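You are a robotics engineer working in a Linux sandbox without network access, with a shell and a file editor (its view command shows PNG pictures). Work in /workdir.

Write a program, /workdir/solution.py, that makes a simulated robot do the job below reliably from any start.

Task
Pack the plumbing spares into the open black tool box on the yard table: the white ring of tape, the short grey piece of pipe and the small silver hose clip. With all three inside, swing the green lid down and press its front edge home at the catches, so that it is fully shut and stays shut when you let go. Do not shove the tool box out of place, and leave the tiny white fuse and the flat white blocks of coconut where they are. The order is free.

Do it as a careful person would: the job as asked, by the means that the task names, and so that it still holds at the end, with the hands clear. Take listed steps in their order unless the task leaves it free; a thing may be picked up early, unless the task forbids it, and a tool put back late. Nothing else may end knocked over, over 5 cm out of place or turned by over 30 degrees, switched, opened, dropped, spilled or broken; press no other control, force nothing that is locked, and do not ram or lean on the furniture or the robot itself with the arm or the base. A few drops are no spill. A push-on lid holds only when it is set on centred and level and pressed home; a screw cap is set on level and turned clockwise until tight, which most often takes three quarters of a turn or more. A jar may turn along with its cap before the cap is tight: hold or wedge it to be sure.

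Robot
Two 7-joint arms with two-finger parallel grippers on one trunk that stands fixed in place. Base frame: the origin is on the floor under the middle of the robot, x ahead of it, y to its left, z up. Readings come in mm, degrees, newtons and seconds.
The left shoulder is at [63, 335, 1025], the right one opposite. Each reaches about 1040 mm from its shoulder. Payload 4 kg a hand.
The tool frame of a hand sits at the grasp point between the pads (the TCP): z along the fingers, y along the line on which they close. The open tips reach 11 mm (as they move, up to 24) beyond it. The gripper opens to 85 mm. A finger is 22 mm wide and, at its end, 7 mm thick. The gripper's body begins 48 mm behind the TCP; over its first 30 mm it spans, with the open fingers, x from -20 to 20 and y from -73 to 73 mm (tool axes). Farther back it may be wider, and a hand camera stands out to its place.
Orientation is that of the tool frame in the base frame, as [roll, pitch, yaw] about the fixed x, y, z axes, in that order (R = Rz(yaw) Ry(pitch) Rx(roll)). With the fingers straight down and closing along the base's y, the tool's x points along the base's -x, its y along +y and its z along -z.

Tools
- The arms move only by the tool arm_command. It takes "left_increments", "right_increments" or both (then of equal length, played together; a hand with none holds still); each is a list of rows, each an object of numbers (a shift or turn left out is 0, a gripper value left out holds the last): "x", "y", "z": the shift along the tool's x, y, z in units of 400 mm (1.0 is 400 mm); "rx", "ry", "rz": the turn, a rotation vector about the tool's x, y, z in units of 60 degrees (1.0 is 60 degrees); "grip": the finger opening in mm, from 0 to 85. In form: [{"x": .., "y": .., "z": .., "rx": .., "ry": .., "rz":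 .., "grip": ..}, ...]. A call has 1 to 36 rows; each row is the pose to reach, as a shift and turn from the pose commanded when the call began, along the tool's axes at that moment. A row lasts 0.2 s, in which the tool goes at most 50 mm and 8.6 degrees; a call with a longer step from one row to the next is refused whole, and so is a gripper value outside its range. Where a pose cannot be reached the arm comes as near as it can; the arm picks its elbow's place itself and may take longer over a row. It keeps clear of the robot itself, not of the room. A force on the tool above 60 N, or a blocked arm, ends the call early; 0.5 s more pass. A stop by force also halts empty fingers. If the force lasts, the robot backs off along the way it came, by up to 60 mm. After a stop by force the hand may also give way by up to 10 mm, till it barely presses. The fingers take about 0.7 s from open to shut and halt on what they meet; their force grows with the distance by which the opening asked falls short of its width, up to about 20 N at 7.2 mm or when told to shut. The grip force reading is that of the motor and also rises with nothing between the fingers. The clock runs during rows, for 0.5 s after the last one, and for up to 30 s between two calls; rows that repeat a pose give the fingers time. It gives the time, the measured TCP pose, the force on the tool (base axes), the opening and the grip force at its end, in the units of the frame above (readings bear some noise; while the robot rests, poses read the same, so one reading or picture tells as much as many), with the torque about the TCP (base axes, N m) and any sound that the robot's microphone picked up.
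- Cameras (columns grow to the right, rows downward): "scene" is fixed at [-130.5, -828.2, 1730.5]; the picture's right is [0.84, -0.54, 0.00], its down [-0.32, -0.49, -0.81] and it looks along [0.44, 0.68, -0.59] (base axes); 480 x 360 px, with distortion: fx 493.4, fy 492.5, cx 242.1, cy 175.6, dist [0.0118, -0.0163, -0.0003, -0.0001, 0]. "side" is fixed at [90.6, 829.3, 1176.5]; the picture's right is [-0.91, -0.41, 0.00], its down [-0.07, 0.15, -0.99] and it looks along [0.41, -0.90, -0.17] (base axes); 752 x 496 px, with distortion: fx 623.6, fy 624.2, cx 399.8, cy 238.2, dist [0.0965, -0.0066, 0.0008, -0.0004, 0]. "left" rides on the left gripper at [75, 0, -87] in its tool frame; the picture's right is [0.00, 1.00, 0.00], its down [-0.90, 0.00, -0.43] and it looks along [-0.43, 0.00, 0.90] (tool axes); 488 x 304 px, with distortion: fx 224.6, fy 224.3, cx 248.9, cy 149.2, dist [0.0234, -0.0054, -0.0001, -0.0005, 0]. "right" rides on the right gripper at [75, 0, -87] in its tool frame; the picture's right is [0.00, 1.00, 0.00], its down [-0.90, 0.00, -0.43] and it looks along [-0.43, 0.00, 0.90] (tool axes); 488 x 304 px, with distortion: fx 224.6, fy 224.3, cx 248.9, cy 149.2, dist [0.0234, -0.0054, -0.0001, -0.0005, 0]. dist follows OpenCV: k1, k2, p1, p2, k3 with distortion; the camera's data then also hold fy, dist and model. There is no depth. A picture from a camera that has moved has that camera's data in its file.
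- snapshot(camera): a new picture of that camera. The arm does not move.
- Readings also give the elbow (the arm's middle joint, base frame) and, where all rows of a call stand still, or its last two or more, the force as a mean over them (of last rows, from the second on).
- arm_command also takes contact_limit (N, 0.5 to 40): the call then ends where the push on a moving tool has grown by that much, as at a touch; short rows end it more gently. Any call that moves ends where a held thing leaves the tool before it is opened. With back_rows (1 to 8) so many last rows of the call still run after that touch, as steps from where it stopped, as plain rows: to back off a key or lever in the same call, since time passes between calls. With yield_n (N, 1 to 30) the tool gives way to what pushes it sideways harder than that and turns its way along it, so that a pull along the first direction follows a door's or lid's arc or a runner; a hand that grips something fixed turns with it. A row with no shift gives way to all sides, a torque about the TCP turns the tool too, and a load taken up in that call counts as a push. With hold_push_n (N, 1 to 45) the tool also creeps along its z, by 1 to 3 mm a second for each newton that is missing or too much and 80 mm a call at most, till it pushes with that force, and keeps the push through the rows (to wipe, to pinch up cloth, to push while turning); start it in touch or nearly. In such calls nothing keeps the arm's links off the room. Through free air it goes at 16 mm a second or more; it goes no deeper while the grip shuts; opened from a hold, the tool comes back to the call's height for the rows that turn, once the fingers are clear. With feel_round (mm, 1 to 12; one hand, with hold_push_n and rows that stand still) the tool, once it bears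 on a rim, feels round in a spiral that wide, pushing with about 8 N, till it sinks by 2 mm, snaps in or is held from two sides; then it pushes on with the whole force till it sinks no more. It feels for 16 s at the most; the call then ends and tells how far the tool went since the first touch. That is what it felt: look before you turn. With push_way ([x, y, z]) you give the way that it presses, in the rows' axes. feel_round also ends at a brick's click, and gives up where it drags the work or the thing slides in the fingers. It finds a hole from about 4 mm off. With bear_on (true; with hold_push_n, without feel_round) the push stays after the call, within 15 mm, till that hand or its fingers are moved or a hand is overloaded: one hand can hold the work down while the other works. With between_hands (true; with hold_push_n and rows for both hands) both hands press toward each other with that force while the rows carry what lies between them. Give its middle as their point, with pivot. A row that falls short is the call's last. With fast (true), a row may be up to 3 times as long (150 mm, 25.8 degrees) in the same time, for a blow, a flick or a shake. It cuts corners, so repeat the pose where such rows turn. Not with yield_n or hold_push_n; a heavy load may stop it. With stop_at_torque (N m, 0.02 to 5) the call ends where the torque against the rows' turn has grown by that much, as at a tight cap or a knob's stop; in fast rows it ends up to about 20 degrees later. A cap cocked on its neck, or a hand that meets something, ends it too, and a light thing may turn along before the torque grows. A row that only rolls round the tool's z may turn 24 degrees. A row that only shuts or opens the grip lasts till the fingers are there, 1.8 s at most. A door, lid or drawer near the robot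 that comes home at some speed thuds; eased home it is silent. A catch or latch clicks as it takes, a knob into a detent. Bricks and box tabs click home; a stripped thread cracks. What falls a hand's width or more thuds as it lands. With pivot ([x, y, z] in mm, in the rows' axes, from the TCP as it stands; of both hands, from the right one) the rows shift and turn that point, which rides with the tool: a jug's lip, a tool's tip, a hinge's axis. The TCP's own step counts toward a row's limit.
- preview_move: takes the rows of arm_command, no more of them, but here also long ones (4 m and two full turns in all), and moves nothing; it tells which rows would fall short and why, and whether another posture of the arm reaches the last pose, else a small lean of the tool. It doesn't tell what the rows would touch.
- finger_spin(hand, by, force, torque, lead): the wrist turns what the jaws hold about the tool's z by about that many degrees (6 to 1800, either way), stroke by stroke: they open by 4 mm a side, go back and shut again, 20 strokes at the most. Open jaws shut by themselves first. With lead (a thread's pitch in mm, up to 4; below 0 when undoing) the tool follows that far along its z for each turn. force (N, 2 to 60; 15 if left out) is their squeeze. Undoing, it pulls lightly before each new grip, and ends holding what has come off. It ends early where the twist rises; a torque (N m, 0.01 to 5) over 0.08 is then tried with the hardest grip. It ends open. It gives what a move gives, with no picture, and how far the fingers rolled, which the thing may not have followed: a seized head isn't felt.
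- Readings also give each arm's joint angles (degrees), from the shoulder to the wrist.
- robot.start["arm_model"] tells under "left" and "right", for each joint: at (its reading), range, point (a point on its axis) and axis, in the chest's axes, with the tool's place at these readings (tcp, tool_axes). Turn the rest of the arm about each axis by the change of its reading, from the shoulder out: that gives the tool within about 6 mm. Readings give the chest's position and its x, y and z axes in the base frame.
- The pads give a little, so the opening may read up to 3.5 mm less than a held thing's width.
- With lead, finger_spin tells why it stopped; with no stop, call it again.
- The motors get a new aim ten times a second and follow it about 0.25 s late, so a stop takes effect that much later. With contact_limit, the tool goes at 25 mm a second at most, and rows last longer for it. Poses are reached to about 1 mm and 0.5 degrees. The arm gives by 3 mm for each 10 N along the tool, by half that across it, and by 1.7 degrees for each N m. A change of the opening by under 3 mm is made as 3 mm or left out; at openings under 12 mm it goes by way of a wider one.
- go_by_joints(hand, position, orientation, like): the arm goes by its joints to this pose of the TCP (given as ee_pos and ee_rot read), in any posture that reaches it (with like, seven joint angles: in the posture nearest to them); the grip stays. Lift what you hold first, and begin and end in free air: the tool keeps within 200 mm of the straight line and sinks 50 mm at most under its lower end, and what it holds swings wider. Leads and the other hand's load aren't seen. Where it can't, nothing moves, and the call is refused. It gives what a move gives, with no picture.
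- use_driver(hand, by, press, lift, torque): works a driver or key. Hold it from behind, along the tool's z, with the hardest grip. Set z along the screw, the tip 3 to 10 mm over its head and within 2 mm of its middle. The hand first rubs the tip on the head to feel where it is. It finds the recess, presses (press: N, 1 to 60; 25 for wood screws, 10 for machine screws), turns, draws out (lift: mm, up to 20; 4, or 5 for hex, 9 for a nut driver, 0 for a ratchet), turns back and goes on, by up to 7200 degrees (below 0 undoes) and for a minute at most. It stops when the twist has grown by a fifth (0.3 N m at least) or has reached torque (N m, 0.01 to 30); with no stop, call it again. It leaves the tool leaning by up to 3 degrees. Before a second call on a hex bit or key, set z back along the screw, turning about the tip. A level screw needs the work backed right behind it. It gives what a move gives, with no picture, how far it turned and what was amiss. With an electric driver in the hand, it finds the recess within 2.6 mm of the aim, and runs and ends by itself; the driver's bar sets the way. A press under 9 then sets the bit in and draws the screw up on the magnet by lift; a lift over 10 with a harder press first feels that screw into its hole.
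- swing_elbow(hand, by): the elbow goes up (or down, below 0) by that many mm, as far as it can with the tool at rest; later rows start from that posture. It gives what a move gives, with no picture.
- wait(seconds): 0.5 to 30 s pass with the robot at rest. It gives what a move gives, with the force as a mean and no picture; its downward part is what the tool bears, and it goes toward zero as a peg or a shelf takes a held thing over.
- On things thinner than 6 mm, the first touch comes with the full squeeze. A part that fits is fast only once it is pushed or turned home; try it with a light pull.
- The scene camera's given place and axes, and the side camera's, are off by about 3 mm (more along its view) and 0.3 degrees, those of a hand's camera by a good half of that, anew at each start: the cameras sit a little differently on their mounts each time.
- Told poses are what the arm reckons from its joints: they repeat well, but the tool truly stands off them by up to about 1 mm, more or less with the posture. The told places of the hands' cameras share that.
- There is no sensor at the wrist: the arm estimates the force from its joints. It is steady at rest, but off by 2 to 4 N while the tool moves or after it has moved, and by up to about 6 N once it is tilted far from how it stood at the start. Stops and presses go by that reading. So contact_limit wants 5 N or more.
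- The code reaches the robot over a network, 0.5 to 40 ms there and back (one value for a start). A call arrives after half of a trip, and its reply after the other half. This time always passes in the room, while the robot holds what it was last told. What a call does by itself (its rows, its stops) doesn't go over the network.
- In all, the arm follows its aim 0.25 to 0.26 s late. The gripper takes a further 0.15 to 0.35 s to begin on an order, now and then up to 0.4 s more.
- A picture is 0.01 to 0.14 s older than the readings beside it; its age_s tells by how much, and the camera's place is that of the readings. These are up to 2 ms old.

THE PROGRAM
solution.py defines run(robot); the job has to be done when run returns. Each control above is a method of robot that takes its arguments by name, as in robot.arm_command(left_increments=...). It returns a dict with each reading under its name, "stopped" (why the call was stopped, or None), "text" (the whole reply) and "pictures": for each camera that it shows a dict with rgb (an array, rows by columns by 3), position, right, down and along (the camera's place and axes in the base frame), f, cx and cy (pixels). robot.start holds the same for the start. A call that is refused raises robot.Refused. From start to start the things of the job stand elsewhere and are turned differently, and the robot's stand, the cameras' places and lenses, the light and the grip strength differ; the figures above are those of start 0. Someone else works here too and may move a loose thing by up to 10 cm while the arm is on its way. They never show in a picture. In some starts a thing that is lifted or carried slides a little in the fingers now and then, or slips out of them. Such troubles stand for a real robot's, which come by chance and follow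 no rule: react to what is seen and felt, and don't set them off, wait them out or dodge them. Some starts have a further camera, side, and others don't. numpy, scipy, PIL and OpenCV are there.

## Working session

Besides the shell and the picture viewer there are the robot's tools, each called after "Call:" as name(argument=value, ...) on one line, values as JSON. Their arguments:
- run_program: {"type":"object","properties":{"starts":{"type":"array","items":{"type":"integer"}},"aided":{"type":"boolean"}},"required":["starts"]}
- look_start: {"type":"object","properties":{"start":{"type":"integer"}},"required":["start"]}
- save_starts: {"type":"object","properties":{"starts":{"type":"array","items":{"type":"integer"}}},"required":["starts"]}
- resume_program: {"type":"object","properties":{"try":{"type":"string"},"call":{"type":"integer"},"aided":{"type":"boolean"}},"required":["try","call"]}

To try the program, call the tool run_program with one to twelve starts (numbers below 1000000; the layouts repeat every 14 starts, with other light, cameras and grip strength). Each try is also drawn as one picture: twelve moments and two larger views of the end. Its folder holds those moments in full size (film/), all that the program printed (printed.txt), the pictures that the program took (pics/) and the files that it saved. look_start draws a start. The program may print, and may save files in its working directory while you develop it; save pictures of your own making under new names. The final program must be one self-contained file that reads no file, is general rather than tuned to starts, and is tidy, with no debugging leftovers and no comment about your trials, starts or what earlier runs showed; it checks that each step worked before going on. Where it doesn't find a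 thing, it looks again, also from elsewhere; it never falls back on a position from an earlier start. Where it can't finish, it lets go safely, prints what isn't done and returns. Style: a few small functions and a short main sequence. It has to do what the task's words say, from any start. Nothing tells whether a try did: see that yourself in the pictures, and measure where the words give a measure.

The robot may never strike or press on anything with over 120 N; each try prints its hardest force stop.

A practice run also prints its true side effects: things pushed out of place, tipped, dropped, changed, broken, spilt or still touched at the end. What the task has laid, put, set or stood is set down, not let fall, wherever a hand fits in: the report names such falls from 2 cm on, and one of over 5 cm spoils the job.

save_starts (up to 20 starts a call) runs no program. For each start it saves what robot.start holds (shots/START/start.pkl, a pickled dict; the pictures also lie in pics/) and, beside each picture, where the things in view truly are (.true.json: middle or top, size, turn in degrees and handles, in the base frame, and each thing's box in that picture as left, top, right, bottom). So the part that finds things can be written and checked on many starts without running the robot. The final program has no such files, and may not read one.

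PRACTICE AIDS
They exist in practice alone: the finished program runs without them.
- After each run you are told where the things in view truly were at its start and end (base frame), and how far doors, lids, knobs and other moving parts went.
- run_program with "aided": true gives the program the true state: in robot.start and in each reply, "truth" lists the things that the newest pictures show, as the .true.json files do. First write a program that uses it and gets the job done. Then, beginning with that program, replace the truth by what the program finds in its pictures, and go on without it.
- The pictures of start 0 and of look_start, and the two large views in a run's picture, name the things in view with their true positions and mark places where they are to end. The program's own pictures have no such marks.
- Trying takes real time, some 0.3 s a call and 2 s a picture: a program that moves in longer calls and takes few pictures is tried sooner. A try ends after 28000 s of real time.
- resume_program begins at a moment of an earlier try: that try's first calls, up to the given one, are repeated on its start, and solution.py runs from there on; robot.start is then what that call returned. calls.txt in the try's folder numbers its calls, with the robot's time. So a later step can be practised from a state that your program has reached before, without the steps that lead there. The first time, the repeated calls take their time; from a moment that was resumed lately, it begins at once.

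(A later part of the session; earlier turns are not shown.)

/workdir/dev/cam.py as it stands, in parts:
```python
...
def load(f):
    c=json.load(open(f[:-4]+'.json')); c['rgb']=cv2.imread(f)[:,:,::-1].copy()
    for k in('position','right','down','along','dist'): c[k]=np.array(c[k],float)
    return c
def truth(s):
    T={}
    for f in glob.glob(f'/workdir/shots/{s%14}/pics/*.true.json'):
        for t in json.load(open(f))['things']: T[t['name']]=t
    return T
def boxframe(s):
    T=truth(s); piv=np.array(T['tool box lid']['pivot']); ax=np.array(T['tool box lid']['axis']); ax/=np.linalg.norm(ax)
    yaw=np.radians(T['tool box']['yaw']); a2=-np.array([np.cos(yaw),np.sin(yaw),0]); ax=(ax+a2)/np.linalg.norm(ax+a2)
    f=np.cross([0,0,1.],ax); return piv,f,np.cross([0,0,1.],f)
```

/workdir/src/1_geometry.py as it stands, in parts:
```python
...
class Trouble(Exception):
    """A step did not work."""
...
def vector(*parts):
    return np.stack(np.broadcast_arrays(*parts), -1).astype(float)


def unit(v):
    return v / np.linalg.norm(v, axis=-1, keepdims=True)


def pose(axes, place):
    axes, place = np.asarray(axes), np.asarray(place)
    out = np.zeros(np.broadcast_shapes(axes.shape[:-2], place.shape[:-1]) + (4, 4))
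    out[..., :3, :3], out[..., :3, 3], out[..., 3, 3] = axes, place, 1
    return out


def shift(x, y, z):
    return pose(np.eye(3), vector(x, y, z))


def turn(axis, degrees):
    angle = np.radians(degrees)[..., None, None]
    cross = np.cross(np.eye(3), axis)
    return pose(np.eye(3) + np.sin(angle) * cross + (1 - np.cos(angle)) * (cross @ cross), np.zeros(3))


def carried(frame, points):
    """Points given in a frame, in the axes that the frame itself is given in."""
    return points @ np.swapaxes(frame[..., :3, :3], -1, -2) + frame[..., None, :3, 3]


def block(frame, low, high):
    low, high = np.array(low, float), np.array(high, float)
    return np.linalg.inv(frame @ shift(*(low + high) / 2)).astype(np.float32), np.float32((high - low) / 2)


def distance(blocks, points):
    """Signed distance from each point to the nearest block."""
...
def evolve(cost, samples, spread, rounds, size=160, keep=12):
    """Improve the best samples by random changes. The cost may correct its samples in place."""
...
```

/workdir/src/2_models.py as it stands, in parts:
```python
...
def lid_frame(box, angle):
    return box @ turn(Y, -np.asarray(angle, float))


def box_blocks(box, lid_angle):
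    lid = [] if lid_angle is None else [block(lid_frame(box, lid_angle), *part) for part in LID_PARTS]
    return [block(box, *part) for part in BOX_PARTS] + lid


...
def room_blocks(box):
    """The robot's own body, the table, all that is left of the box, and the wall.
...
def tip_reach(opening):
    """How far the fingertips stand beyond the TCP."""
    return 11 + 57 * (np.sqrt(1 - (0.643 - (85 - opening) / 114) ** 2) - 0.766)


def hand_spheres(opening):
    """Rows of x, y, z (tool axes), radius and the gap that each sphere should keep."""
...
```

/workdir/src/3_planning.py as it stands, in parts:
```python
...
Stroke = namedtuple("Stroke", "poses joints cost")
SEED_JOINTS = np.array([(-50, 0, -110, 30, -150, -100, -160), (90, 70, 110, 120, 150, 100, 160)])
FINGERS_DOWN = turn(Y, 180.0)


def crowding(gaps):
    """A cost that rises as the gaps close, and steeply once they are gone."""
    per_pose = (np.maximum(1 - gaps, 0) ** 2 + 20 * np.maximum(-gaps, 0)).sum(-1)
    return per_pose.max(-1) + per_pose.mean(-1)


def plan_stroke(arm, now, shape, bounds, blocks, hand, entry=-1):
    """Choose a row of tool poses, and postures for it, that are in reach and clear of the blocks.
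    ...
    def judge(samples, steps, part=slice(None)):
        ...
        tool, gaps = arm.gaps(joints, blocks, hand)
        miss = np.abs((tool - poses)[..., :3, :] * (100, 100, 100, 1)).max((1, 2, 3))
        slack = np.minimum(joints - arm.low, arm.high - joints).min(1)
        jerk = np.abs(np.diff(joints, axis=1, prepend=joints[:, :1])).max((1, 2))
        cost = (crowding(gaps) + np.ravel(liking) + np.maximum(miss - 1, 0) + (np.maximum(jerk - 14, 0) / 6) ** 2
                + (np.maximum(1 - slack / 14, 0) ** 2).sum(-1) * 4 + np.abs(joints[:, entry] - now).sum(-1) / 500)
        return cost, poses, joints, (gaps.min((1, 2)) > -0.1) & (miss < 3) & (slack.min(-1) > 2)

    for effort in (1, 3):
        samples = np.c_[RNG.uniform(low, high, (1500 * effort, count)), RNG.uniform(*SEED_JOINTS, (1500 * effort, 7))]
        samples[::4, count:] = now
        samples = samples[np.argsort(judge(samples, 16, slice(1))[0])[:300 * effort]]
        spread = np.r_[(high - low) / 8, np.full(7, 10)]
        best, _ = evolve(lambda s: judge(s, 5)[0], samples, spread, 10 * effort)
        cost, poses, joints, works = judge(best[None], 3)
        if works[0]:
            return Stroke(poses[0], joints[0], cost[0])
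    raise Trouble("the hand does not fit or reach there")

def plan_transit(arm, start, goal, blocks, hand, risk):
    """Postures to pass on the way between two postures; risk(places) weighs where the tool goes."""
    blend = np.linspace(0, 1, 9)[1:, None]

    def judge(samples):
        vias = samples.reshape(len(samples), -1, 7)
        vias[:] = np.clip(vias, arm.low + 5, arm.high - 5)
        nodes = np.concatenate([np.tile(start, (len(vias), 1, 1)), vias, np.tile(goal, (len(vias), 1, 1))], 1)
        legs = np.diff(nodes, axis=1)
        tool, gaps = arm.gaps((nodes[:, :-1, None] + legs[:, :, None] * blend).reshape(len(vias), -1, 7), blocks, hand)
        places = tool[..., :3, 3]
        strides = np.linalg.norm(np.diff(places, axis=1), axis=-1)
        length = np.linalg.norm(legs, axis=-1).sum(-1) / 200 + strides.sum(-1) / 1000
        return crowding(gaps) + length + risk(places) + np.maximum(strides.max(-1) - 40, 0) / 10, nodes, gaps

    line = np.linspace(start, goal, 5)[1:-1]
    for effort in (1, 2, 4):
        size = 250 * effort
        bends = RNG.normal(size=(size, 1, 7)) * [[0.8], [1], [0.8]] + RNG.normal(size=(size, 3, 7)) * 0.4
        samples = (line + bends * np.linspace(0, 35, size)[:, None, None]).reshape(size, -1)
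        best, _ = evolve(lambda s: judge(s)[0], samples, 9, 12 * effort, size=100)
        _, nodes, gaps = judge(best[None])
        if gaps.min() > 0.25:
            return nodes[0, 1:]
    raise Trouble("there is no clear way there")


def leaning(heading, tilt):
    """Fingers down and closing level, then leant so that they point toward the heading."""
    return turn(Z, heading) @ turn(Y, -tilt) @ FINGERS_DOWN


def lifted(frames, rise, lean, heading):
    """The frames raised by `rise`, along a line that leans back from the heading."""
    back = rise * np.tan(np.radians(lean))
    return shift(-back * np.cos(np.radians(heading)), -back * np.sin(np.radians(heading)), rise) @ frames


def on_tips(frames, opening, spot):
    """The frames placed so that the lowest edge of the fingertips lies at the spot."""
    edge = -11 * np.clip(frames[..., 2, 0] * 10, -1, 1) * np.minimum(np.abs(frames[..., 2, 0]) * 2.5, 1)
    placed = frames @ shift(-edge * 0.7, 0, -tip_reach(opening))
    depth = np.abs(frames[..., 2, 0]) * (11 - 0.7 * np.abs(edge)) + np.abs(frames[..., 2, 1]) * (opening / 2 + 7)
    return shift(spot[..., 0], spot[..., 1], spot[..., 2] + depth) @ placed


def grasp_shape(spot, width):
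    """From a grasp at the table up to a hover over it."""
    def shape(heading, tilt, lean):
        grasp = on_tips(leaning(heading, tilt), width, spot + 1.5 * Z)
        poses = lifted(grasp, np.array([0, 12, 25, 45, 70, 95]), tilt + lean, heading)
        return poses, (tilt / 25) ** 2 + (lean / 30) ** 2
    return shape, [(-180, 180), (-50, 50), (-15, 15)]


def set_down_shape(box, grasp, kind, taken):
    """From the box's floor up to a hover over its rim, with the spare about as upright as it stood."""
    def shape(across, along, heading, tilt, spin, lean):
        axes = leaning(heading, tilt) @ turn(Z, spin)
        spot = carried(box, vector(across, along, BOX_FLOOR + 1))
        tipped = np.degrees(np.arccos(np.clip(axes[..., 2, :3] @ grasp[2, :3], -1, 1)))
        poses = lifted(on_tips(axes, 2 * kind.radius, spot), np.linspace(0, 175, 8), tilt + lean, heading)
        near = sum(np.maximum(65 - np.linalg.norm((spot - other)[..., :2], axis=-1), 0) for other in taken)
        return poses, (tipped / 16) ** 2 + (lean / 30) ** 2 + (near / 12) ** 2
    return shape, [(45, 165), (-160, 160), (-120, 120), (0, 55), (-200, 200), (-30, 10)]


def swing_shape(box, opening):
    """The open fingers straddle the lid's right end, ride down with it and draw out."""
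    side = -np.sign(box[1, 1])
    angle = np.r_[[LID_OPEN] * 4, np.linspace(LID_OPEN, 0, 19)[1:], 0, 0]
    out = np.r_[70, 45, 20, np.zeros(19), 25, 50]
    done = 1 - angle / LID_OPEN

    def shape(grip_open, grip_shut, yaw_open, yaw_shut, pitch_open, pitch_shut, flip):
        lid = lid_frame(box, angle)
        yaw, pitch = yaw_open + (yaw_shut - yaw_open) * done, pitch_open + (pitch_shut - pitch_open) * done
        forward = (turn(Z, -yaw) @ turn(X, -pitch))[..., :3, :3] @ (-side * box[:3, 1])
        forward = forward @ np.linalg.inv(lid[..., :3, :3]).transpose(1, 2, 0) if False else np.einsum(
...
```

```bash
cd /workdir; python3 - <<'E'
s=open('src/3_planning.py').read()
i=s.index('def on_tips(')
s=s[:i]+'''def on_tips(frames, opening, spot):
    """The frames placed with the fingertips' low edge over the spot, and down at its height."""
    edge = np.clip(18 * frames[..., 2, 0], -7.5, 7.5)
    rise = np.abs(frames[..., 2, 0]) * (11 - np.abs(edge)) + np.abs(frames[..., 2, 1]) * (opening / 2 + 7)
    return shift(spot[..., 0], spot[..., 1], spot[..., 2] + rise) @ frames @ shift(edge, 0, -tip_reach(opening))


def look_shape(target, reach, blocks):
    """One pose from which the hand's camera looks down on the target, well clear of the fingers."""
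    sight = unit(vector(-0.22, 0, 1))

    def shape(heading, tilt, spin, away):
        poses = shift(*target) @ leaning(heading, tilt) @ turn(Z, spin) @ pose(np.eye(3), -CAMERA - away[..., None] * sight)
        ray = poses[..., :3, :3] @ sight
        line = target - ray * away[..., None] * np.linspace(0.15, 0.95, 17)[:, None]
        hidden = np.maximum(1 - distance(blocks, line) / 18, 0).sum(-1, keepdims=True)
        return poses, hidden * 3 + (1 + ray[..., 2]) * 12 + ((away - reach) / 40) ** 2 + ((spin - heading) / 25) ** 2
    return shape, [(-90, 90), (-10, 55), (-120, 120), (reach - 60, reach + 150)]


def grasp_shape(spot, width):
    """From a grasp at the table up to a hover over it."""
    def shape(heading, tilt, lean):
        grasp = on_tips(leaning(heading, tilt), width, spot + TIP_GAP * Z)
        poses = lifted(grasp, np.array([0, 12, 25, 45, 70, 95]), tilt + lean, heading)
        return poses, (tilt / 25) ** 2 + (lean / 30) ** 2
    return shape, [(-180, 180), (-50, 50), (-15, 15)]


def set_down_shape(box, grasp, kind, taken):
    """From the box's floor up to a hover over its rim, with the spare about as upright as it stood."""
    def shape(across, along, heading, tilt, spin, lean):
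        axes = leaning(heading, tilt) @ turn(Z, spin)
        spot = carried(box, vector(across, along, BOX_FLOOR + TIP_GAP))
        poses = lifted(on_tips(axes, 2 * kind.radius, spot), np.linspace(0, 175, 8), tilt + lean, heading)
        tipped = np.degrees(np.arccos(np.clip(axes[..., 2, :3] @ grasp[2, :3], -1, 1)))
        near = sum(np.maximum(65 - np.linalg.norm((spot - other)[..., :2], axis=-1), 0) for other in taken)
        return poses, (tipped / 16) ** 2 + (lean / 30) ** 2 + (near / 12) ** 2
    return shape, [(45, 165), (-160, 160), (-120, 120), (0, 55), (-200, 200), (-30, 10)]


def swing_shape(box):
    """The open fingers straddle the lid's right end, ride down with it and draw out from under its rim."""
    side = -np.sign(box[1, 1])
    lid = lid_frame(box, SWING_ANGLES)
    done = 1 - SWING_ANGLES / LID_OPEN
    coming, leaving = np.zeros((2, len(lid)))
    coming[:3], leaving[-2:] = (80, 50, 25), (25, 60)
    body = hand_spheres(FORK)[hand_spheres(FORK)[:, 2] < -60]
    tips = vector([-11, 11] * 2, np.repeat([-1, 1], 2) * (FORK / 2 + 7), tip_reach(FORK))

    def shape(hold_open, hold_shut, yaw_open, yaw_shut, pitch_open, pitch_shut, flip):
        yaw, pitch = yaw_open + (yaw_shut - yaw_open) * done, pitch_open + (pitch_shut - pitch_open) * done
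        forward = np.linalg.inv(lid[:, :3, :3]) @ box[:3, :3] @ (turn(Z, -yaw) @ turn(X, side * pitch))[..., :3, 1:2]
        forward = -side * forward[..., 0]
        across = unit(Z - forward * forward[..., 2:])
        closing = across * np.sign(flip + 1e-9)[..., None]
        axes = np.stack([np.cross(closing, forward), closing, forward], -1)
        sine, cosine = forward[..., 2], across[..., 2]
        bite = (15 - 11 * np.abs(axes[..., 1, 0])) / np.maximum(-side * forward[..., 1], 0.3)
        ahead = bite + LID_DEPTH / 2 * np.abs(sine) - tip_reach(FORK) - coming
        outer = 5 / cosine + LID_DEPTH / 2 * cosine + (bite + LID_DEPTH * np.abs(sine)) * np.maximum(-sine, 0) / cosine
        hold = hold_open + (hold_shut - hold_open) * np.clip((90 - SWING_ANGLES) / 40, 0, 1)
        middle = vector(hold, side * (BOX_END + leaving), LID_DEPTH / 2)
        local = pose(axes, middle + forward * ahead[..., None] + across * (outer - FORK / 2)[..., None])
        under_rim = box[2, 3] + 1.5 - carried(lid @ local, tips)[..., 2].min(-1)
        play = (FORK - outer - LID_DEPTH / 2 * cosine).min(-1)
        gaps = distance([block(np.eye(4), (0, -201, -10), (216, 201, 60))], carried(local, body[:, :3])) - body[:, 3]
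        cost = (crowding(gaps / body[:, 4]) + np.maximum(7 - play, 0) ** 2 / 4
                + (np.maximum(np.abs(sine) - 0.35, 0).max(-1) / 0.06) ** 2)
        return (shift(0, 0, np.maximum(under_rim, 0)) @ lid @ local,
                cost[:, None] + (178 - hold_shut) / 15 + (yaw_shut / 35) ** 2 + (178 - hold_open) / 150)
    return shape, [(85, 178), (130, 178), (-25, 40), (-10, 55), (-15, 30), (10, 22), (-1, 1)]


def press_shape(box, along):
    """From the shut fingers' tips on the lid's front edge up to a hover over it."""
    spot = carried(box, vector(BOX_FRONT - 16, [along], LID_DEPTH + 4))[0]

    def shape(heading, tilt, spin):
        axes = leaning(heading, tilt) @ turn(Z, spin)
        return lifted(on_tips(axes, 0, spot), np.array([0, 20, 45, 70]), 0, heading), (tilt / 35) ** 2
    return shape, [(-60, 120), (0, 65), (-200, 200)]


'''
s=s.replace('''FINGERS_DOWN = turn(Y, 180.0)
''','''FINGERS_DOWN = turn(Y, 180.0)
CAMERA = vector(75, 0, -87)  # in the tool's axes
TIP_GAP = 1.5  # between the fingertips and the table, in a grasp
FORK = 76  # the opening with which the fingers straddle the lid
SWING_ANGLES = np.r_[[LID_OPEN] * 3, np.linspace(LID_OPEN, 3, 18), 3, 3]
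''')
open('src/3_planning.py','w').write(s)
E
cat > dev/build.sh <<'E'
#!/bin/bash
cd /workdir; cat src/*.py > dev/main.py
E
chmod +x dev/build.sh; dev/build.sh
cat > dev/t_plan.py <<'E'
import sys,time; sys.path.insert(0,'/workdir/dev')
from main import *
import cam,pickle
np.set_printoptions(precision=0,suppress=True,linewidth=200)
def desc(arm,st,blocks,hand,i=0):
    P=st.poses[i]; _,g=arm.gaps(st.joints,blocks,hand)
    return f'c={st.cost:5.1f} gap hand {g[:,:-12].min():.2f} arm {g[:,-12:].min():.2f} p={P[:3,3]} tilt={np.degrees(np.arccos(-P[2,2])):.0f} hd={np.degrees(np.arctan2(P[1,2],P[0,2])):.0f} q={st.joints[i]}'
for s in map(int,sys.argv[1:]):
    d=pickle.load(open(f'shots/{s}/start.pkl','rb')); arm=Arm(d,'right'); now=np.array(d['right_joint angles'])
    piv,f,l=cam.boxframe(s); box=pose(np.column_stack([f,l,Z]),piv); T=cam.truth(s)
    B=room_blocks(box)+box_blocks(box,105); taken=[]
    print('==',s,'near' if f[0]>0 else 'far',piv)
    for n,k in(('pipe socket',PIPE),('hose clip',CLIP)):
        t=time.time()
        try:
            spot=np.array(T[n]['centre'][:2]+[720.]); H=hand_spheres(2*k.radius+16)
            g=plan_stroke(arm,now,*grasp_shape(spot,2*k.radius),B,H); print(' grasp',desc(arm,g,B,H))
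            p=plan_stroke(arm,g.joints[-1],*set_down_shape(box,g.poses[0],k,taken),B,H); print(' place',desc(arm,p,B,H),'tip',int(np.degrees(np.arccos(min(1,p.poses[0][2,:3]@g.poses[0][2,:3])))),carried(np.linalg.inv(box),p.poses[:1,:3,3])[0]); taken.append(p.poses[0][:3,3])
            t1=time.time(); w=plan_transit(arm,g.joints[-1],p.joints[-1],B,H,lambda p:0); print('   via',*arm.forward(w)[0][:,:3,3],'%.1f %.1f'%(t1-t,time.time()-t1))
        except Trouble as e: print(' FAIL',n,e)
    try:
        t=time.time(); B=room_blocks(box)+box_blocks(box,None); H=hand_spheres(FORK)
        w=plan_stroke(arm,now,*swing_shape(box),B,H,0); print(' swing',desc(arm,w,B,H,3)); print('      ',desc(arm,w,B,H,-3),'%.1f'%(time.time()-t))
        B=room_blocks(box)+box_blocks(box,0); H=hand_spheres(0)
        for v in(-CATCH,CATCH):
            w=plan_stroke(arm,w.joints[-1],*press_shape(box,v),B,H); print(' press',desc(arm,w,B,H))
    except Trouble as e: print(' FAIL',e)
E
export OMP_NUM_THREADS=1; (python3 dev/t_plan.py 0 3 8 9 > /tmp/a.txt 2>&1 & python3 dev/t_plan.py 4 5 10 12 > /tmp/b.txt 2>&1; wait); cat /tmp/a.txt /tmp/b.txt
```

```text
== 0 near [564.  18. 844.]
 grasp c=  1.4 gap hand 0.76 arm 1.68 p=[454.  35. 748.] tilt=20 hd=-1 q=[ 49.  47.  -4. 103.  50.  25.  83.]
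 place c=  0.5 gap hand 0.81 arm 0.91 p=[728. -69. 752.] tilt=18 hd=-4 q=[  9.  68. -40.  61.  59.  53. 120.] tip 2 [162. -90. -92.]
   via [ 414.   67. 1058.] [ 554.   46. 1183.] [ 649.   99. 1131.] [667. -64. 927.] 0.8 0.5
 grasp c=  1.5 gap hand 0.63 arm 1.80 p=[456. -19. 748.] tilt=22 hd=13 q=[ 57.  44.  17. 116.   1.   1. 146.]
 place c=  0.9 gap hand 0.71 arm 0.88 p=[ 699. -135.  752.] tilt=21 hd=-62 q=[ 22.  66. -12.  54.  35.  64.  78.] tip 2 [ 132. -155.  -92.]
   via [ 409. -238.  895.] [ 478. -309.  981.] [ 622. -292. 1075.] [666. -72. 927.] 0.7 0.5
 swing c=  1.1 gap hand 0.69 arm 1.63 p=[ 498. -180. 1010.] tilt=89 hd=83 q=[-33.  50. -17. 109. -71.  83. -10.]
       c=  1.1 gap hand 0.69 arm 1.63 p=[ 746. -172.  893.] tilt=75 hd=75 q=[ -14.   68.   -3.   64.  -78.   76. -137.] 0.9
 press c=  0.6 gap hand 0.82 arm 1.83 p=[753. -89. 930.] tilt=14 hd=7 q=[  29.   56.   28.   42.  -22.   71. -154.]
 press c=  0.7 gap hand 0.96 arm 1.63 p=[745. 134. 930.] tilt=28 hd=29 q=[  41.   62.   25.   32.  -22.   60. -151.]
== 3 near [641.  83. 844.]
 grasp c=  0.5 gap hand 0.71 arm 1.76 p=[448.  34. 746.] tilt=5 hd=27 q=[ 34.  50. -16.  94.  24.  35. 143.]
 place c=  0.6 gap hand 0.74 arm 0.70 p=[766. -41. 752.] tilt=11 hd=11 q=[ 19.  74. -15.  34.  19.  63. 153.] tip 6 [ 139. -108.  -92.]
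   via [ 451.   14. 1048.] [ 559.  -23. 1108.] [ 675.  -83. 1042.] [732. -48. 927.] 0.7 0.4
 grasp c=  2.1 gap hand 0.67 arm 1.67 p=[555.  73. 748.] tilt=28 hd=-15 q=[ 33.  63. -35.  79.  75.  58.  65.]
 place c=  0.8 gap hand 0.73 arm 1.56 p=[756.  55. 753.] tilt=28 hd=75 q=[   9.   83.  -56.   33.   37.   57. -131.] tip 1 [118. -14. -91.]
   via [459. 145. 939.] [ 457.  189. 1034.] [ 622.  161. 1116.] [733. -29. 928.] 0.7 0.4
 swing c=  0.5 gap hand 0.70 arm 2.29 p=[ 551. -104. 1008.] tilt=60 hd=88 q=[ 13.  37.  28.  96. -75.  87. 143.]
       c=  0.5 gap hand 0.70 arm 2.29 p=[ 793. -128.  893.] tilt=74 hd=80 q=[ -1.  77.  21.  41. -96.  89.  30.] 1.0
 press c=  0.8 gap hand 0.91 arm 1.82 p=[811. -50. 930.] tilt=23 hd=18 q=[ 34.  66.  59.  33. -57.  73.  42.]
 press c=  1.7 gap hand 1.05 arm 1.81 p=[832. 167. 929.] tilt=44 hd=34 q=[ 43.  72.  57.  29. -66.  49.  43.]
== 8 near [690. -13. 844.]
 grasp c=  1.0 gap hand 0.73 arm 1.03 p=[ 593. -131.  747.] tilt=16 hd=46 q=[-20.  76. -73.  96.  85.  57. 151.]
 place c=  9.3 gap hand 0.19 arm 0.37 p=[811. -82. 758.] tilt=30 hd=72 q=[ -3.  89. -81.  29.  58.  67. 116.] tip 40 [107. -89. -86.]
   via [ 599. -271.  833.] [ 710. -346.  907.] [ 811. -276.  964.] [ 803. -106.  933.] 0.7 0.4
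 grasp c=  0.8 gap hand 0.62 arm 2.16 p=[ 413. -163.  747.] tilt=7 hd=-134 q=[-10.  64. -64. 109.  66.  64. 141.]
 place c=  6.3 gap hand 0.11 arm 0.24 p=[789. -41. 755.] tilt=39 hd=81 q=[ -5.  92. -83.  31.  50.  64.  44.] tip 32 [ 93. -45. -89.]
   via [ 569. -226.  816.] [ 651. -251.  826.] [ 788. -269.  832.] [ 769. -166.  930.] 0.7 0.4
 swing c=  2.4 gap hand 0.61 arm 2.18 p=[ 655. -219. 1007.] tilt=105 hd=94 q=[-37.  89. -63.  54. -35.  87. 126.]
       c=  2.4 gap hand 0.61 arm 2.18 p=[ 899. -178.  893.] tilt=80 hd=54 q=[-21.  82. -42.  47. -56.  43.  30.] 0.9
 press c=  1.3 gap hand 0.98 arm 2.22 p=[889. -91. 930.] tilt=34 hd=19 q=[ 19.  64.  17.  31. -21.  53.  29.]
 press c=  1.5 gap hand 1.04 arm 1.82 p=[847. 127. 929.] tilt=43 hd=30 q=[ 34.  67.  18.  29. -22.  43.  31.]
== 9 near [653. 197. 844.]
 grasp c=  0.5 gap hand 0.71 arm 1.71 p=[334.  21. 746.] tilt=6 hd=-166 q=[ 46.  46.  -5. 102.   1.  37. 144.]
 place c=  1.1 gap hand 0.74 arm 0.70 p=[727.  89. 752.] tilt=14 hd=68 q=[ 31.  82.  25.  15. -35.  75.  32.] tip 8 [ 92. -93. -92.]
   via [548. -98. 865.] [654. -94. 878.] [661. -47. 907.] [707.  39. 927.] 0.7 0.4
 grasp c=  0.6 gap hand 0.62 arm 1.61 p=[336.  99. 747.] tilt=7 hd=-160 q=[ 51.  52.  -6.  86.   1.  48. 144.]
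 place c=  2.0 gap hand 0.71 arm 1.63 p=[786.  61. 752.] tilt=19 hd=27 q=[  22.   93. -115.   19.  119.   77.   -9.] tip 12 [ 155. -110.  -92.]
   via [ 481.  198. 1016.] [ 555.  222. 1078.] [ 669.  119. 1067.] [766.  50. 927.] 0.7 0.4
 swing c=  0.5 gap hand 0.70 arm 2.26 p=[ 552.   19. 1007.] tilt=63 hd=93 q=[ 15.  40.  10.  90. -76.  75. 135.]
       c=  0.5 gap hand 0.70 arm 2.26 p=[792. -23. 893.] tilt=74 hd=82 q=[  4.  77.  11.  41. -90.  79.  28.] 0.8
 press c=  1.1 gap hand 0.96 arm 1.75 p=[814.  52. 930.] tilt=31 hd=30 q=[ 36.  65.  43.  32. -47.  61.  38.]
 press c=  3.4 gap hand 0.80 arm 1.93 p=[849. 258. 926.] tilt=59 hd=39 q=[ 39.  76.  22.  24. -40.  25. 153.]
== 4 near [582.  89. 844.]
 grasp c=  1.0 gap hand 0.73 arm 1.67 p=[446.  95. 747.] tilt=17 hd=31 q=[ 51.  48.   0.  98.  17.  18. 145.]
 place c=  3.4 gap hand 0.51 arm 0.00 p=[754.  39. 755.] tilt=17 hd=47 q=[ 23.  73.  -9.  35.   2.  56. 147.] tip 15 [ 139. -113.  -89.]
   via [381.  84. 967.] [ 460.   63. 1078.] [ 599.   21. 1113.] [740.  24. 930.] 0.8 0.5
 grasp c=  0.8 gap hand 0.67 arm 1.74 p=[462.   5. 747.] tilt=12 hd=17 q=[ 42.  46.  -1. 103.  15.  22. 141.]
 place c=  5.2 gap hand 0.36 arm 0.06 p=[695.  59. 755.] tilt=17 hd=87 q=[ 24.  72.  -5.  37. -11.  63. 117.] tip 25 [ 93. -72. -89.]
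   via [ 428.   -6. 1019.] [ 486.   27. 1067.] [ 562.   86. 1108.] [692.   2. 930.] 0.7 0.4
 swing c=  4.4 gap hand 0.56 arm 2.33 p=[ 605. -111.  952.] tilt=100 hd=101 q=[-22.  79. -33.  65. 123. -91. 146.]
       c=  4.4 gap hand 0.56 arm 2.33 p=[799. -35. 893.] tilt=81 hd=77 q=[ -6.  79. -17.  46. 107. -67.  34.] 0.9
 press c=  1.0 gap hand 0.96 arm 1.72 p=[794.  61. 930.] tilt=28 hd=26 q=[ 35.  63.  28.  32. 152. -60.  31.]
 press c=  1.1 gap hand 1.02 arm 1.64 p=[704. 263. 930.] tilt=36 hd=40 q=[ 49.  65.  27.  31. 152. -51.  34.]
== 5 near [545.  46. 844.]
 grasp c=  1.7 gap hand 0.81 arm 1.84 p=[424. -65. 748.] tilt=26 hd=-38 q=[ 63.  47.  14. 110.  35.  29.  58.]
 place c=  0.7 gap hand 0.84 arm 2.05 p=[637.  17. 752.] tilt=26 hd=67 q=[  22.   57.   -2.   80.  -35.   29. -109.] tip 0 [ 96.  -2. -92.]
   via [281. -35. 962.] [ 414. -108. 1106.] [ 527. -104. 1074.] [603. -61. 927.] 0.7 0.4
 grasp c=  1.6 gap hand 0.64 arm 1.77 p=[423.   4. 748.] tilt=22 hd=-23 q=[ 59.  47.   5. 105.  39.  30.  67.]
 place c=  0.5 gap hand 0.71 arm 1.06 p=[ 668. -112.  753.] tilt=22 hd=-30 q=[ 18.  59. -20.  77.  53.  47.  80.] tip 1 [ 162. -117.  -91.]
   via [ 385.   17. 1052.] [ 455.  -68. 1096.] [ 556. -189. 1048.] [624. -86. 928.] 0.7 0.4
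 swing c=  0.5 gap hand 0.71 arm 2.13 p=[ 427. -119. 1006.] tilt=62 hd=89 q=[ -7.  25.   4. 118. -67.  74. 149.]
       c=  0.5 gap hand 0.71 arm 2.13 p=[ 661. -185.  893.] tilt=72 hd=74 q=[-10.  58.   9.  87. -86.  81.  58.] 0.9
 press c=  0.5 gap hand 0.75 arm 1.92 p=[ 694. -114.  929.] tilt=9 hd=28 q=[ 27.  49.  22.  55. -20.  70.  62.]
 press c=  0.6 gap hand 0.94 arm 1.67 p=[750. 100. 930.] tilt=25 hd=31 q=[ 37.  61.  20.  33. -19.  63.  63.]
== 10 far [826. 202. 844.]
 grasp c=  0.4 gap hand 0.71 arm 1.67 p=[500.  13. 746.] tilt=5 hd=174 q=[ 36.  55.   0.  77.  -5.  52. 142.]
 place c=  0.7 gap hand 0.70 arm 1.64 p=[708.  88. 752.] tilt=9 hd=32 q=[ 37.  79.  25.  21. -25.  73.  22.] tip 4 [118. 114. -92.]
   via [566.  32. 876.] [604.  43. 894.] [649.  53. 920.] [672.  65. 927.] 0.7 0.4
 grasp c=  0.6 gap hand 0.62 arm 1.79 p=[496. -39. 747.] tilt=7 hd=168 q=[ 31.  52.   0.  84.  -7.  49. 142.]
 place c=  0.9 gap hand 0.68 arm 1.63 p=[708. 154. 752.] tilt=15 hd=48 q=[ 38.  81.  19.  16. -23.  69.  12.] tip 8 [118.  48. -92.]
   via [567.   5. 874.] [616.  47. 899.] [648.  87. 917.] [676. 119. 927.] 0.7 0.4
 swing c=  1.4 gap hand 0.71 arm 2.37 p=[885.  13. 972.] tilt=96 hd=67 q=[  0.  86. -22.  29. -87.  61. -79.]
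       c=  1.4 gap hand 0.71 arm 2.37 p=[650.  11. 893.] tilt=74 hd=90 q=[ -6.  66. -20.  72. -66.  64.  38.] 0.9
 press c=  1.5 gap hand 0.99 arm 1.61 p=[636. 305. 930.] tilt=35 hd=67 q=[ 46.  64.  15.  31. -33.  55.   5.]
 press c=  0.3 gap hand 0.76 arm 1.64 p=[637.  87. 929.] tilt=10 hd=78 q=[ 37.  59.  18.  34. -23.  82.   4.]
== 12 far [790. 142. 844.]
 grasp c=  0.4 gap hand 0.71 arm 1.70 p=[477.  -3. 746.] tilt=6 hd=174 q=[ 35.  53.  -1.  84.  -4.  48. 141.]
 place c=  0.5 gap hand 0.69 arm 1.89 p=[673.  35. 751.] tilt=6 hd=81 q=[29. 71.  1. 39. -6. 67. 70.] tip 1 [117. 107. -93.]
   via [551.   3. 867.] [599.   5. 888.] [640.  10. 912.] [668.   6. 926.] 0.7 0.4
 grasp c=  0.6 gap hand 0.62 arm 1.57 p=[469. 130. 747.] tilt=7 hd=-174 q=[ 45.  63.  -3.  58.  -2.  64. 141.]
 place c=  0.5 gap hand 0.63 arm 1.79 p=[676. 109. 752.] tilt=10 hd=61 q=[32. 74. -5. 31.  1. 65. 37.] tip 3 [114.  33. -92.]
   via [541. 119. 868.] [579. 111. 882.] [639.  93. 915.] [663.  85. 927.] 0.7 0.4
 swing c=  1.5 gap hand 0.70 arm 1.92 p=[848. -46. 965.] tilt=90 hd=69 q=[-14.  84. -50.  44. -53.  52. -78.]
       c=  1.5 gap hand 0.70 arm 1.92 p=[614. -50. 893.] tilt=74 hd=88 q=[-32.  80. -63.  84. -20.  40.  18.] 0.8
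 press c=  1.0 gap hand 0.89 arm 1.60 p=[596. 253. 930.] tilt=21 hd=47 q=[ 42.  62. -23.  32.  23.  67.  15.]
 press c=  0.3 gap hand 0.74 arm 1.70 p=[597.  32. 929.] tilt=9 hd=-60 q=[ 33.  55. -17.  42.  23.  86.  15.]
```

```bash
cd /workdir; python3 - <<'E'
s=open('src/3_planning.py').read()
old=s[s.index("    for effort in (1, 3):\n        samples = np.c_"):s.index("def plan_transit")]
new='''    best = Stroke(None, None, np.inf)
    for attempt in range(10):
        samples = np.c_[RNG.uniform(low, high, (1500, count)), RNG.uniform(*SEED_JOINTS, (1500, 7))]
        samples[::4, count:] = now
        samples = samples[np.argsort(judge(samples, 16, slice(1))[0])[:300]]
        spread = np.r_[(high - low) / 8, np.full(7, 10)]
        sample, _ = evolve(lambda s: judge(s, 5)[0], samples, spread, 10 + 2 * attempt)
        cost, poses, joints, works = judge(sample[None], 3)
        if works[0] and cost[0] < best.cost:
            best = Stroke(poses[0], joints[0], cost[0])
        if best.cost < 1.2 + 0.5 * attempt:
            break
    if best.poses is None:
        raise Trouble("the hand does not fit or reach there")
    return best


'''
s=s.replace(old,new)
s=s.replace('''def grasp_shape(spot, width):
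    """From a grasp at the table up to a hover over it."""''','''def grasp_shape(spot, width, wanted_tilt):
    """From a grasp at the table up to a hover over it."""''').replace("return poses, (tilt / 25) ** 2 + (lean / 30) ** 2","return poses, ((tilt - wanted_tilt) / 25) ** 2 + (lean / 30) ** 2")
s=s.replace('''def set_down_shape(box, grasp, kind, taken):
    """From the box's floor up to a hover over its rim, with the spare about as upright as it stood."""''','''def set_down_shape(box, kind, taken, grasp=None):
    """From the box's floor up to a hover over its rim, with the spare about as upright as in the grasp."""''')
s=s.replace('''        tipped = np.degrees(np.arccos(np.clip(axes[..., 2, :3] @ grasp[2, :3], -1, 1)))
''','''        if grasp is None:
            tipped = np.hypot(60 * axes[..., 2, 1], tilt / 2)
        else:
            tipped = np.degrees(np.arccos(np.clip(axes[..., 2, :3] @ grasp[2, :3], -1, 1)))
''')
open('src/3_planning.py','w').write(s)
E
cat > src/5_driver.py <<'E'
# ---------------------------------------------------------------- moving

class Driver:
    """Moves the right arm and keeps its newest readings."""

    def __init__(self, robot):
        self.robot, self.reply, self.sounds = robot, robot.start, ""
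        self.arm = Arm(robot.start, "right")

    def call(self, name, **arguments):
        try:
            self.reply = getattr(self.robot, name)(**arguments)
        except self.robot.Refused as refusal:
            raise Trouble(f"a move was refused: {refusal}") from refusal
        self.sounds += str(self.reply.get("heard", ""))
        return self.reply["stopped"]

    def picture(self, camera="right"):
        return self.robot.snapshot(camera=camera)["pictures"][camera]

    @property
    def tool(self):
        axes = Rotation.from_euler("xyz", self.reply["right_ee_rot"], degrees=True).as_matrix()
        return pose(axes, self.reply["right_ee_pos"])

    @property
    def joints(self):
        return np.array(self.reply["right_joint angles"], float)

    @property
    def width(self):
        return self.reply["right_gripper_width"]

    def grip(self, opening):
        self.call("arm_command", right_increments=[{"grip": float(opening)}])

    def glide(self, poses, stride=25, **options):
        """Move in straight lines through the poses. Returns why it stopped early, if it did."""
        rows, last = [], self.tool
        for goal in poses:
            twist = Rotation.from_matrix(last[:3, :3].T @ goal[:3, :3]).as_rotvec()
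            count = int(max(np.linalg.norm((goal - last)[:3, 3]) / stride, np.degrees(np.linalg.norm(twist)) / 6)) + 1
            for share in np.arange(1, count + 1) / count:
                axes = last[:3, :3] @ Rotation.from_rotvec(twist * share).as_matrix()
                rows.append(pose(axes, (last + (goal - last) * share)[:3, 3]))
            last = goal
        for first in range(0, len(rows), 36):
            steps = np.linalg.inv(self.tool) @ rows[first:first + 36]
            values = np.c_[steps[:, :3, 3] / 400, Rotation.from_matrix(steps[:, :3, :3]).as_rotvec(degrees=True) / 60]
            increments = [dict(zip(("x", "y", "z", "rx", "ry", "rz"), row)) for row in values.tolist()]
            stopped = self.call("arm_command", right_increments=increments, **options)
            if stopped:
                return stopped
        return None

    def go_to_posture(self, joints):
        tool = self.arm.forward(joints)[0]
        angles = Rotation.from_matrix(tool[:3, :3]).as_euler("xyz", degrees=True)
        return self.call("go_by_joints", hand="right", position=tool[:3, 3].tolist(),
                         orientation=angles.tolist(), like=joints.tolist())

    def travel(self, goal, blocks, hand, risk=lambda places: 0):
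        """Go to a posture by a planned way round the blocks."""
        for node in plan_transit(self.arm, self.joints, goal, blocks, hand, risk):
            start = self.joints
            count = int(np.abs(node - start).max() / 45) + 1
            for share in np.arange(1, count + 1) / count:
                stopped = self.go_to_posture(start + (node - start) * share)
                if stopped:
                    raise Trouble(f"the arm was stopped on its way: {stopped}")

    def park_left_arm(self):
        self.call("go_by_joints", hand="left", position=[330, 480, 1230], orientation=[180, 0, 180],
                  like=self.reply["left_joint angles"])


E
cat > dev/rec.py <<'E'
import pickle, numpy as np, time
class Rec:
    """logging proxy round the robot"""
    def __init__(s,robot,verbose=True):
        s._r=robot; s.start=robot.start; s.Refused=robot.Refused; s.log=[('start',{},robot.start)]; s.truth={}; s.verbose=verbose; s._note(robot.start); s.n=0
    def _note(s,rep):
        for t in rep.get('truth',[]) or []: s.truth[t['name']]=t
    def __getattr__(s,name):
        def f(**kw):
            try: rep=getattr(s._r,name)(**kw)
            except s.Refused as e:
                print('   REFUSED',name,e); raise
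            s.n+=1; s._note(rep); s.log.append((name,kw,rep))
            if 'right_ee_pos' in rep:
                ex={k:v for k,v in rep.items() if not k.startswith(('left_','right_','chest','right joints','left joints','stopped in')) and k not in('text','time','truth','pictures') and v}
                dev=''
                if name=='go_by_joints' and kw['hand']=='right':
                    d=np.abs(np.array(rep['right_joint angles'])-kw['like']).max()
                    if d>3: dev='JOINT DEV %.0f'%d
                if s.verbose or ex or dev: print('  [%d] %.0fs'%(s.n,rep['time']),name[:5],rep['right_ee_pos'],'F',rep['right_ft_force'],'w',rep['right_gripper_width'],dev,str(ex)[:200] if ex else '')
            return rep
        return f
    def save(s): pickle.dump(s.log,open('log.pkl','wb'))
E
cat > dev/aided1.py <<'E'
import sys; sys.path.insert(0,'/workdir/dev')
from main import *
from rec import Rec
np.set_printoptions(precision=1,suppress=True,linewidth=200)
NAME={TAPE:'tape roll',PIPE:'pipe socket',CLIP:'hose clip'}
def true_box(r):
    L=r.truth['tool box lid']; ax=unit(np.array(L['axis'])); yaw=np.radians(r.truth['tool box']['yaw']); ax=unit(ax-np.array([np.cos(yaw),np.sin(yaw),0]))
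    f=np.cross(Z,ax); return pose(np.column_stack([f,np.cross(Z,f),Z]),L['pivot'])
def clutter(r,skip):
    B=[]
    for rep in [r.start]+[l[2] for l in r.log]:
        pass
    for n,t in r.truth.items():
        if n!=skip and 'size' in t and n!='tool box':
            h=np.array(t['size'])/2; B.append(block(shift(*t['centre'])@turn(Z,t['yaw']),-h,h))
    return B
def job(r):
    d=Driver(r); arm=d.arm; d.park_left_arm(); box=true_box(r)
    B=room_blocks(box)+box_blocks(box,105); H=hand_spheres(85)
    near=carried(box,vector([0,206],0,0))[:,0].min()
    for x,y in((near-150,-110),(near-150,70)):
        st=plan_stroke(arm,d.joints,*look_shape(vector(x,y,720),340,B),B,H); d.travel(st.joints[0],B,H); d.picture()
    taken=[]
    st=plan_stroke(arm,d.joints,*set_down_shape(box,PIPE,[]),B,hand_spheres(44)); wanted=-np.degrees(np.arcsin(st.poses[0][2,0])); print('wanted tilt',wanted,st.cost)
    for kind in(PIPE,TAPE,CLIP):
      for attempt in range(4):
        try:
            op=2*kind.radius+18; H=hand_spheres(op); t=r.truth[NAME[kind]]; spot=vector(*t['centre'][:2],720); C=clutter(r,NAME[kind])
            g=plan_stroke(arm,d.joints,*grasp_shape(spot,2*kind.radius,wanted),B+C,H); print(kind.name,'grasp',spot,g.cost)
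            d.grip(op); d.travel(g.joints[-1],B+C,H); d.picture(); d.picture('scene')
            if np.linalg.norm(np.array(r.truth[NAME[kind]]['centre'][:2])-spot[:2])>3: print('MOVED',r.truth[NAME[kind]]); continue
            d.glide(g.poses[-2:2:-1]); d.picture()
            if np.linalg.norm(np.array(r.truth[NAME[kind]]['centre'][:2])-spot[:2])>3: print('MOVED late',r.truth[NAME[kind]]); d.glide(g.poses[4:]); continue
            d.glide(g.poses[2:0:-1],stride=8,contact_limit=8)
            d.glide([g.poses[0],shift(0,0,-9)@g.poses[0]],stride=2,contact_limit=6)
            drop=(tip_reach(2*kind.radius)-tip_reach(op))*-g.poses[0][2,2]
            print('touch err',d.tool[2,3]-(g.poses[0][2,3]-TIP_GAP-drop))
            d.glide([g.poses[0]]); d.grip(0); d.picture(); d.glide(g.poses[1:]); print('held',d.width); d.picture()
            if d.width<5: raise Trouble('empty')
            p=plan_stroke(arm,d.joints,*set_down_shape(box,kind,taken,g.poses[0]),B,H); print('place',p.cost,p.poses[0][:3,3])
            d.travel(p.joints[-1],B+C,np.r_[H,[(0,0,12,kind.radius+4,15)]],lambda P:(np.maximum(min(spot[1],p.poses[0][1,3])-20-P[...,1],0)/25+(P[...,2]-720)/300).mean(-1)); d.picture()
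            if d.glide(p.poses[-2:0:-1]): raise Trouble('stopped')
            d.picture('side' if 'side' in r.start['pictures'] else 'scene')
            d.glide([p.poses[0],shift(0,0,-8)@p.poses[0]],stride=2.5,contact_limit=6); print('floor err',d.tool[2,3]-p.poses[0][2,3]+TIP_GAP)
            d.glide([shift(0,0,1)@d.tool]); d.grip(op); d.glide(p.poses[1:]); d.picture(); taken.append(p.poses[0][:3,3]); print('now',r.truth[NAME[kind]])
            break
        except Trouble as e:
            print('TROUBLE',e); d.picture(); d.picture('scene'); print(r.truth[NAME[kind]])
    B0=room_blocks(box)+box_blocks(box,None); H=hand_spheres(FORK)
    w=plan_stroke(arm,d.joints,*swing_shape(box),B0,H,0); print('swing',w.cost); d.grip(FORK); d.travel(w.joints[0],B,H); d.picture()
    def lid(): d.picture('scene'); print('   lid',r.truth['tool box lid']['now'],r.truth['tool box']['centre'])
    d.glide(w.poses[1:4],stride=8,contact_limit=8); lid(); d.picture()
    for a,b in((4,9),(9,12),(12,17),(17,21)):
        d.glide(w.poses[a:b],stride=12); lid()
    d.picture(); d.glide(w.poses[21:],stride=4); lid(); d.picture()
    B=room_blocks(box)+box_blocks(box,2); H=hand_spheres(0); d.grip(0)
    v=-np.sign(box[1,1])*CATCH
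    w=plan_stroke(arm,d.joints,*press_shape(box,v),room_blocks(box)+box_blocks(box,0),H); d.travel(w.joints[-1],B,H); d.picture()
    d.glide(w.poses[-2:0:-1])
    for lim in(5,10,15):
        d.glide([shift(0,0,-10)@w.poses[0]],stride=1.5,contact_limit=lim); print('press z',d.tool[2,3]-w.poses[0][2,3]); lid()
    d.glide(w.poses[1:]); lid()
def run(robot):
    r=Rec(robot,verbose=VERB)
    try: job(r)
    finally: r.save()
VERB=False
E
dev/build.sh; cp dev/aided1.py solution.py
```

```text
(no output)
```

Call:
run_program(starts=[0,12], aided=true)

```text
start 0: the program ran to its end; ended at 175 s after 131 calls; force stops 0; side effects: none; picture: runs/004_start0/film.png
truly, at the start (base frame, mm): tape roll middle [324.0, -81.0, 726.0], turned -134.0 degrees; tool box middle [670.0, 20.0, 781.0], turned 91.0 degrees; pipe socket middle [456.0, 35.0, 735.0], turned -138.0 degrees; hose clip middle [459.0, -18.0, 724.0], turned -2.0 degrees; tool box lid middle [496.0, 17.0, 937.0], turned to 105.0 degrees (shut 0.0, open 105.0); coconut piece middle [400.0, 100.0, 728.0], turned 167.0 degrees; coconut piece middle [400.0, 170.0, 728.0], turned -167.0 degrees
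truly, at the end (base frame, mm): tape roll middle [679.0, -47.0, 730.0], turned -177.0 degrees; tool box middle [670.0, 19.0, 781.0], turned 91.0 degrees; pipe socket middle [728.0, -111.0, 739.0], turned -163.0 degrees; hose clip middle [668.0, -139.0, 728.0], turned -77.0 degrees; tool box lid middle [671.0, 19.0, 887.0], turned to -0.0 degrees (shut 0.0, open 105.0); coconut piece middle [480.0, 100.0, 728.0], turned -164.0 degrees
truly, parts that move: tool box lid turns from 0 (shut) to 105 (open) degrees: 105 at the start, -0 to 105 on the way, -0 at the end
': 'pipe socket', 'centre': [728.0, -111.0, 739.0], 'size': [28.0, 28.0, 30.0], 'yaw': -163.0, 'tilt': 0, 'foot_top_z': [724.0, 754.0]}
tape grasp [324. -81. 720.] 0.2627416666796762
  [50] 66s arm_c [324.0, -81.3, 738.7] F [1.4, -0.4, 0.4] w 66.0  {'stopped': "stopped in row 11 (right hand): the force on the tool changed by as much as was asked; the commanded pose now lies on the row's line, as far along as the tool got"}
touch err 0.4708234628160426
held 48.0
place 0.3567868285484644 [677.4 -45.7 748.3]
  [63] 87s arm_c [678.3, -45.7, 748.0] F [-0.2, -0.4, 1.6] w 48.0  {'stopped': "stopped in row 14 (right hand): the force on the tool changed by as much as was asked; the commanded pose now lies on the row's line, as far along as the tool got"}
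floor err 1.1714466818798428
now {'name': 'tape roll', 'centre': [679.0, -47.0, 730.0], 'size': [48.0, 48.0, 12.0], 'yaw': -177.0, 'tilt': 0, 'foot_top_z': [724.0, 736.0]}
hose clip grasp [459. -18. 720.] 1.0385118497454768
  [78] 107s arm_c [456.0, -16.9, 746.2] F [-0.5, -0.1, 0.5] w 39.1  {'stopped': "stopped in row 11 (right hand): the force on the tool changed by as much as was asked; the commanded pose now lies on the row's line, as far along as the tool got"}
touch err 1.0458034495296715
held 21.6
place 0.5395126348031194 [ 669.2 -137.9  752.1]
  [91] 124s arm_c [669.7, -137.7, 752.3] F [0.3, -0.2, -0.3] w 21.6  {'stopped': "stopped in row 15 (right hand): the force on the tool changed by as much as was asked; the commanded pose now lies on the row's line, as far along as the tool got"}
floor err 1.669820949409086
now {'name': 'hose clip', 'centre': [668.0, -138.0, 728.0], 'size': [28.0, 21.0, 9.0], 'yaw': -77.0, 'tilt': 0, 'foot_top_z': [724.0, 733.0]}
swing 0.9363749886198622
   lid 105.0 [670.0, 20.0, 781.0]
   lid 76.7 [670.0, 20.0, 781.0]
   lid 52.1 [670.0, 20.0, 781.0]
   lid 23.4 [670.0, 20.0, 781.0]
   lid 3.7 [670.0, 20.0, 781.0]
  [114] 156s arm_c [747.2, -228.7, 893.7] F [1.4, -0.2, 0.0] w 76.8  {'heard': 'click'}
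   lid -0.0 [670.0, 19.0, 781.0]
  [124] 170s arm_c [753.4, -89.1, 927.2] F [0.2, 0.4, 1.5] w 0.0  {'stopped': "stopped in row 20 (right hand): the force on the tool changed by as much as was asked; the commanded pose now lies on the row's line, as far along as the tool got"}
press z -2.309415008737801
   lid -0.0 [670.0, 19.0, 781.0]
press z -2.5094150087378466
   lid -0.0 [670.0, 19.0, 781.0]
press z -2.6094150087378694
   lid -0.0 [670.0, 19.0, 781.0]
   lid -0.0 [670.0, 19.0, 781.0]

start 12: the program crashed; ended at 137 s after 110 calls; force stops 0; side effects: none; picture: runs/004_start12/film.png
truly, at the start (base frame, mm): tape roll middle [357.0, 164.0, 726.0], turned 40.0 degrees; tool box middle [684.0, 143.0, 781.0], turned -90.0 degrees; pipe socket middle [476.0, -3.0, 735.0], turned -156.0 degrees; hose clip middle [468.0, 130.0, 724.0], turned -52.0 degrees; tool box lid middle [859.0, 142.0, 937.0], turned to 105.0 degrees (shut 0.0, open 105.0); grating roller middle [605.0, 500.0, 905.0], turned to 0.0 degrees (shut 0.0, open 360.0); coconut piece middle [400.0, 238.0, 728.0], turned 167.0 degrees; coconut piece middle [400.0, 308.0, 728.0], turned -167.0 degrees
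truly, at the end (base frame, mm): tape roll middle [704.0, 97.0, 730.0], turned -23.0 degrees; tool box middle [684.0, 143.0, 781.0], turned -90.0 degrees; pipe socket middle [725.0, 36.0, 739.0], turned -163.0 degrees; hose clip middle [670.0, -4.0, 728.0], turned -42.0 degrees; tool box lid middle [859.0, 142.0, 937.0], turned to 105.0 degrees (shut 0.0, open 105.0); grating roller middle [605.0, 500.0, 905.0], turned to 0.0 degrees (shut 0.0, open 360.0)
truly, parts that move: tool box lid turns from 0 (shut) to 105 (open) degrees: 105 at the start, 105 to 105 on the way, 105 at the end; grating roller turns from 0 (shut) to 360 (open) degrees: 0 at the start, 0 to 0 on the way, 0 at the end
  751.3]
  [101] 123s arm_c [669.9, -5.6, 751.3] F [-1.1, -0.1, 1.5] w 24.4  {'stopped': "stopped in row 15 (right hand): the force on the tool changed by as much as was asked; the commanded pose now lies on the row's line, as far along as the tool got"}
floor err 1.4895215546431473
now {'name': 'hose clip', 'centre': [670.0, -4.0, 728.0], 'size': [28.0, 21.0, 9.0], 'yaw': -42.0, 'tilt': 0, 'foot_top_z': [724.0, 733.0]}
swing 0.9900649255218672
  [108] 135s go_by [755.5, -102.2, 950.3] F [-0.3, -0.5, 2.3] w 76.4 JOINT DEV 4 
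   REFUSED go_by_joints it found no way there; nothing moved
Traceback (most recent call last):
  File "/workdir/dev/main.py", line 397, in call
    self.reply = getattr(self.robot, name)(**arguments)
                 ~~~~~~~~~~~~~~~~~~~~~~~~~^^^^^^^^^^^^^
  File "/workdir/dev/rec.py", line 10, in f
    try: rep=getattr(s._r,name)(**kw)
             ~~~~~~~~~~~~~~~~~~^^^^^^
Refused: it found no way there; nothing moved

The above exception was the direct cause of the following exception:

Traceback (most recent call last):
  File "solution.py", line 65, in run
    try: job(r)
         ~~~^^^
  File "solution.py", line 50, in job
    w=plan_stroke(arm,d.joints,*swing_shape(box),B0,H,0); print('swing',w.cost); d.grip(FORK); d.travel(w.joints[0],B,H); d.picture()
                                                                                               ~~~~~~~~^^^^^^^^^^^^^^^^^
  File "/workdir/dev/main.py", line 453, in travel
    stopped = self.go_to_posture(start + (node - start) * share)
  File "/workdir/dev/main.py", line 444, in go_to_posture
    return self.call("go_by_joints", hand="right", position=tool[:3, 3].tolist(),
           ~~~~~~~~~^^^^^^^^^^^^^^^^^^^^^^^^^^^^^^^^^^^^^^^^^^^^^^^^^^^^^^^^^^^^^
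  File "/workdir/dev/main.py", line 399, in call
    raise Trouble(f"a move was refused: {refusal}") from refusal
main.Trouble: a move was refused: it found no way there; nothing moved
```

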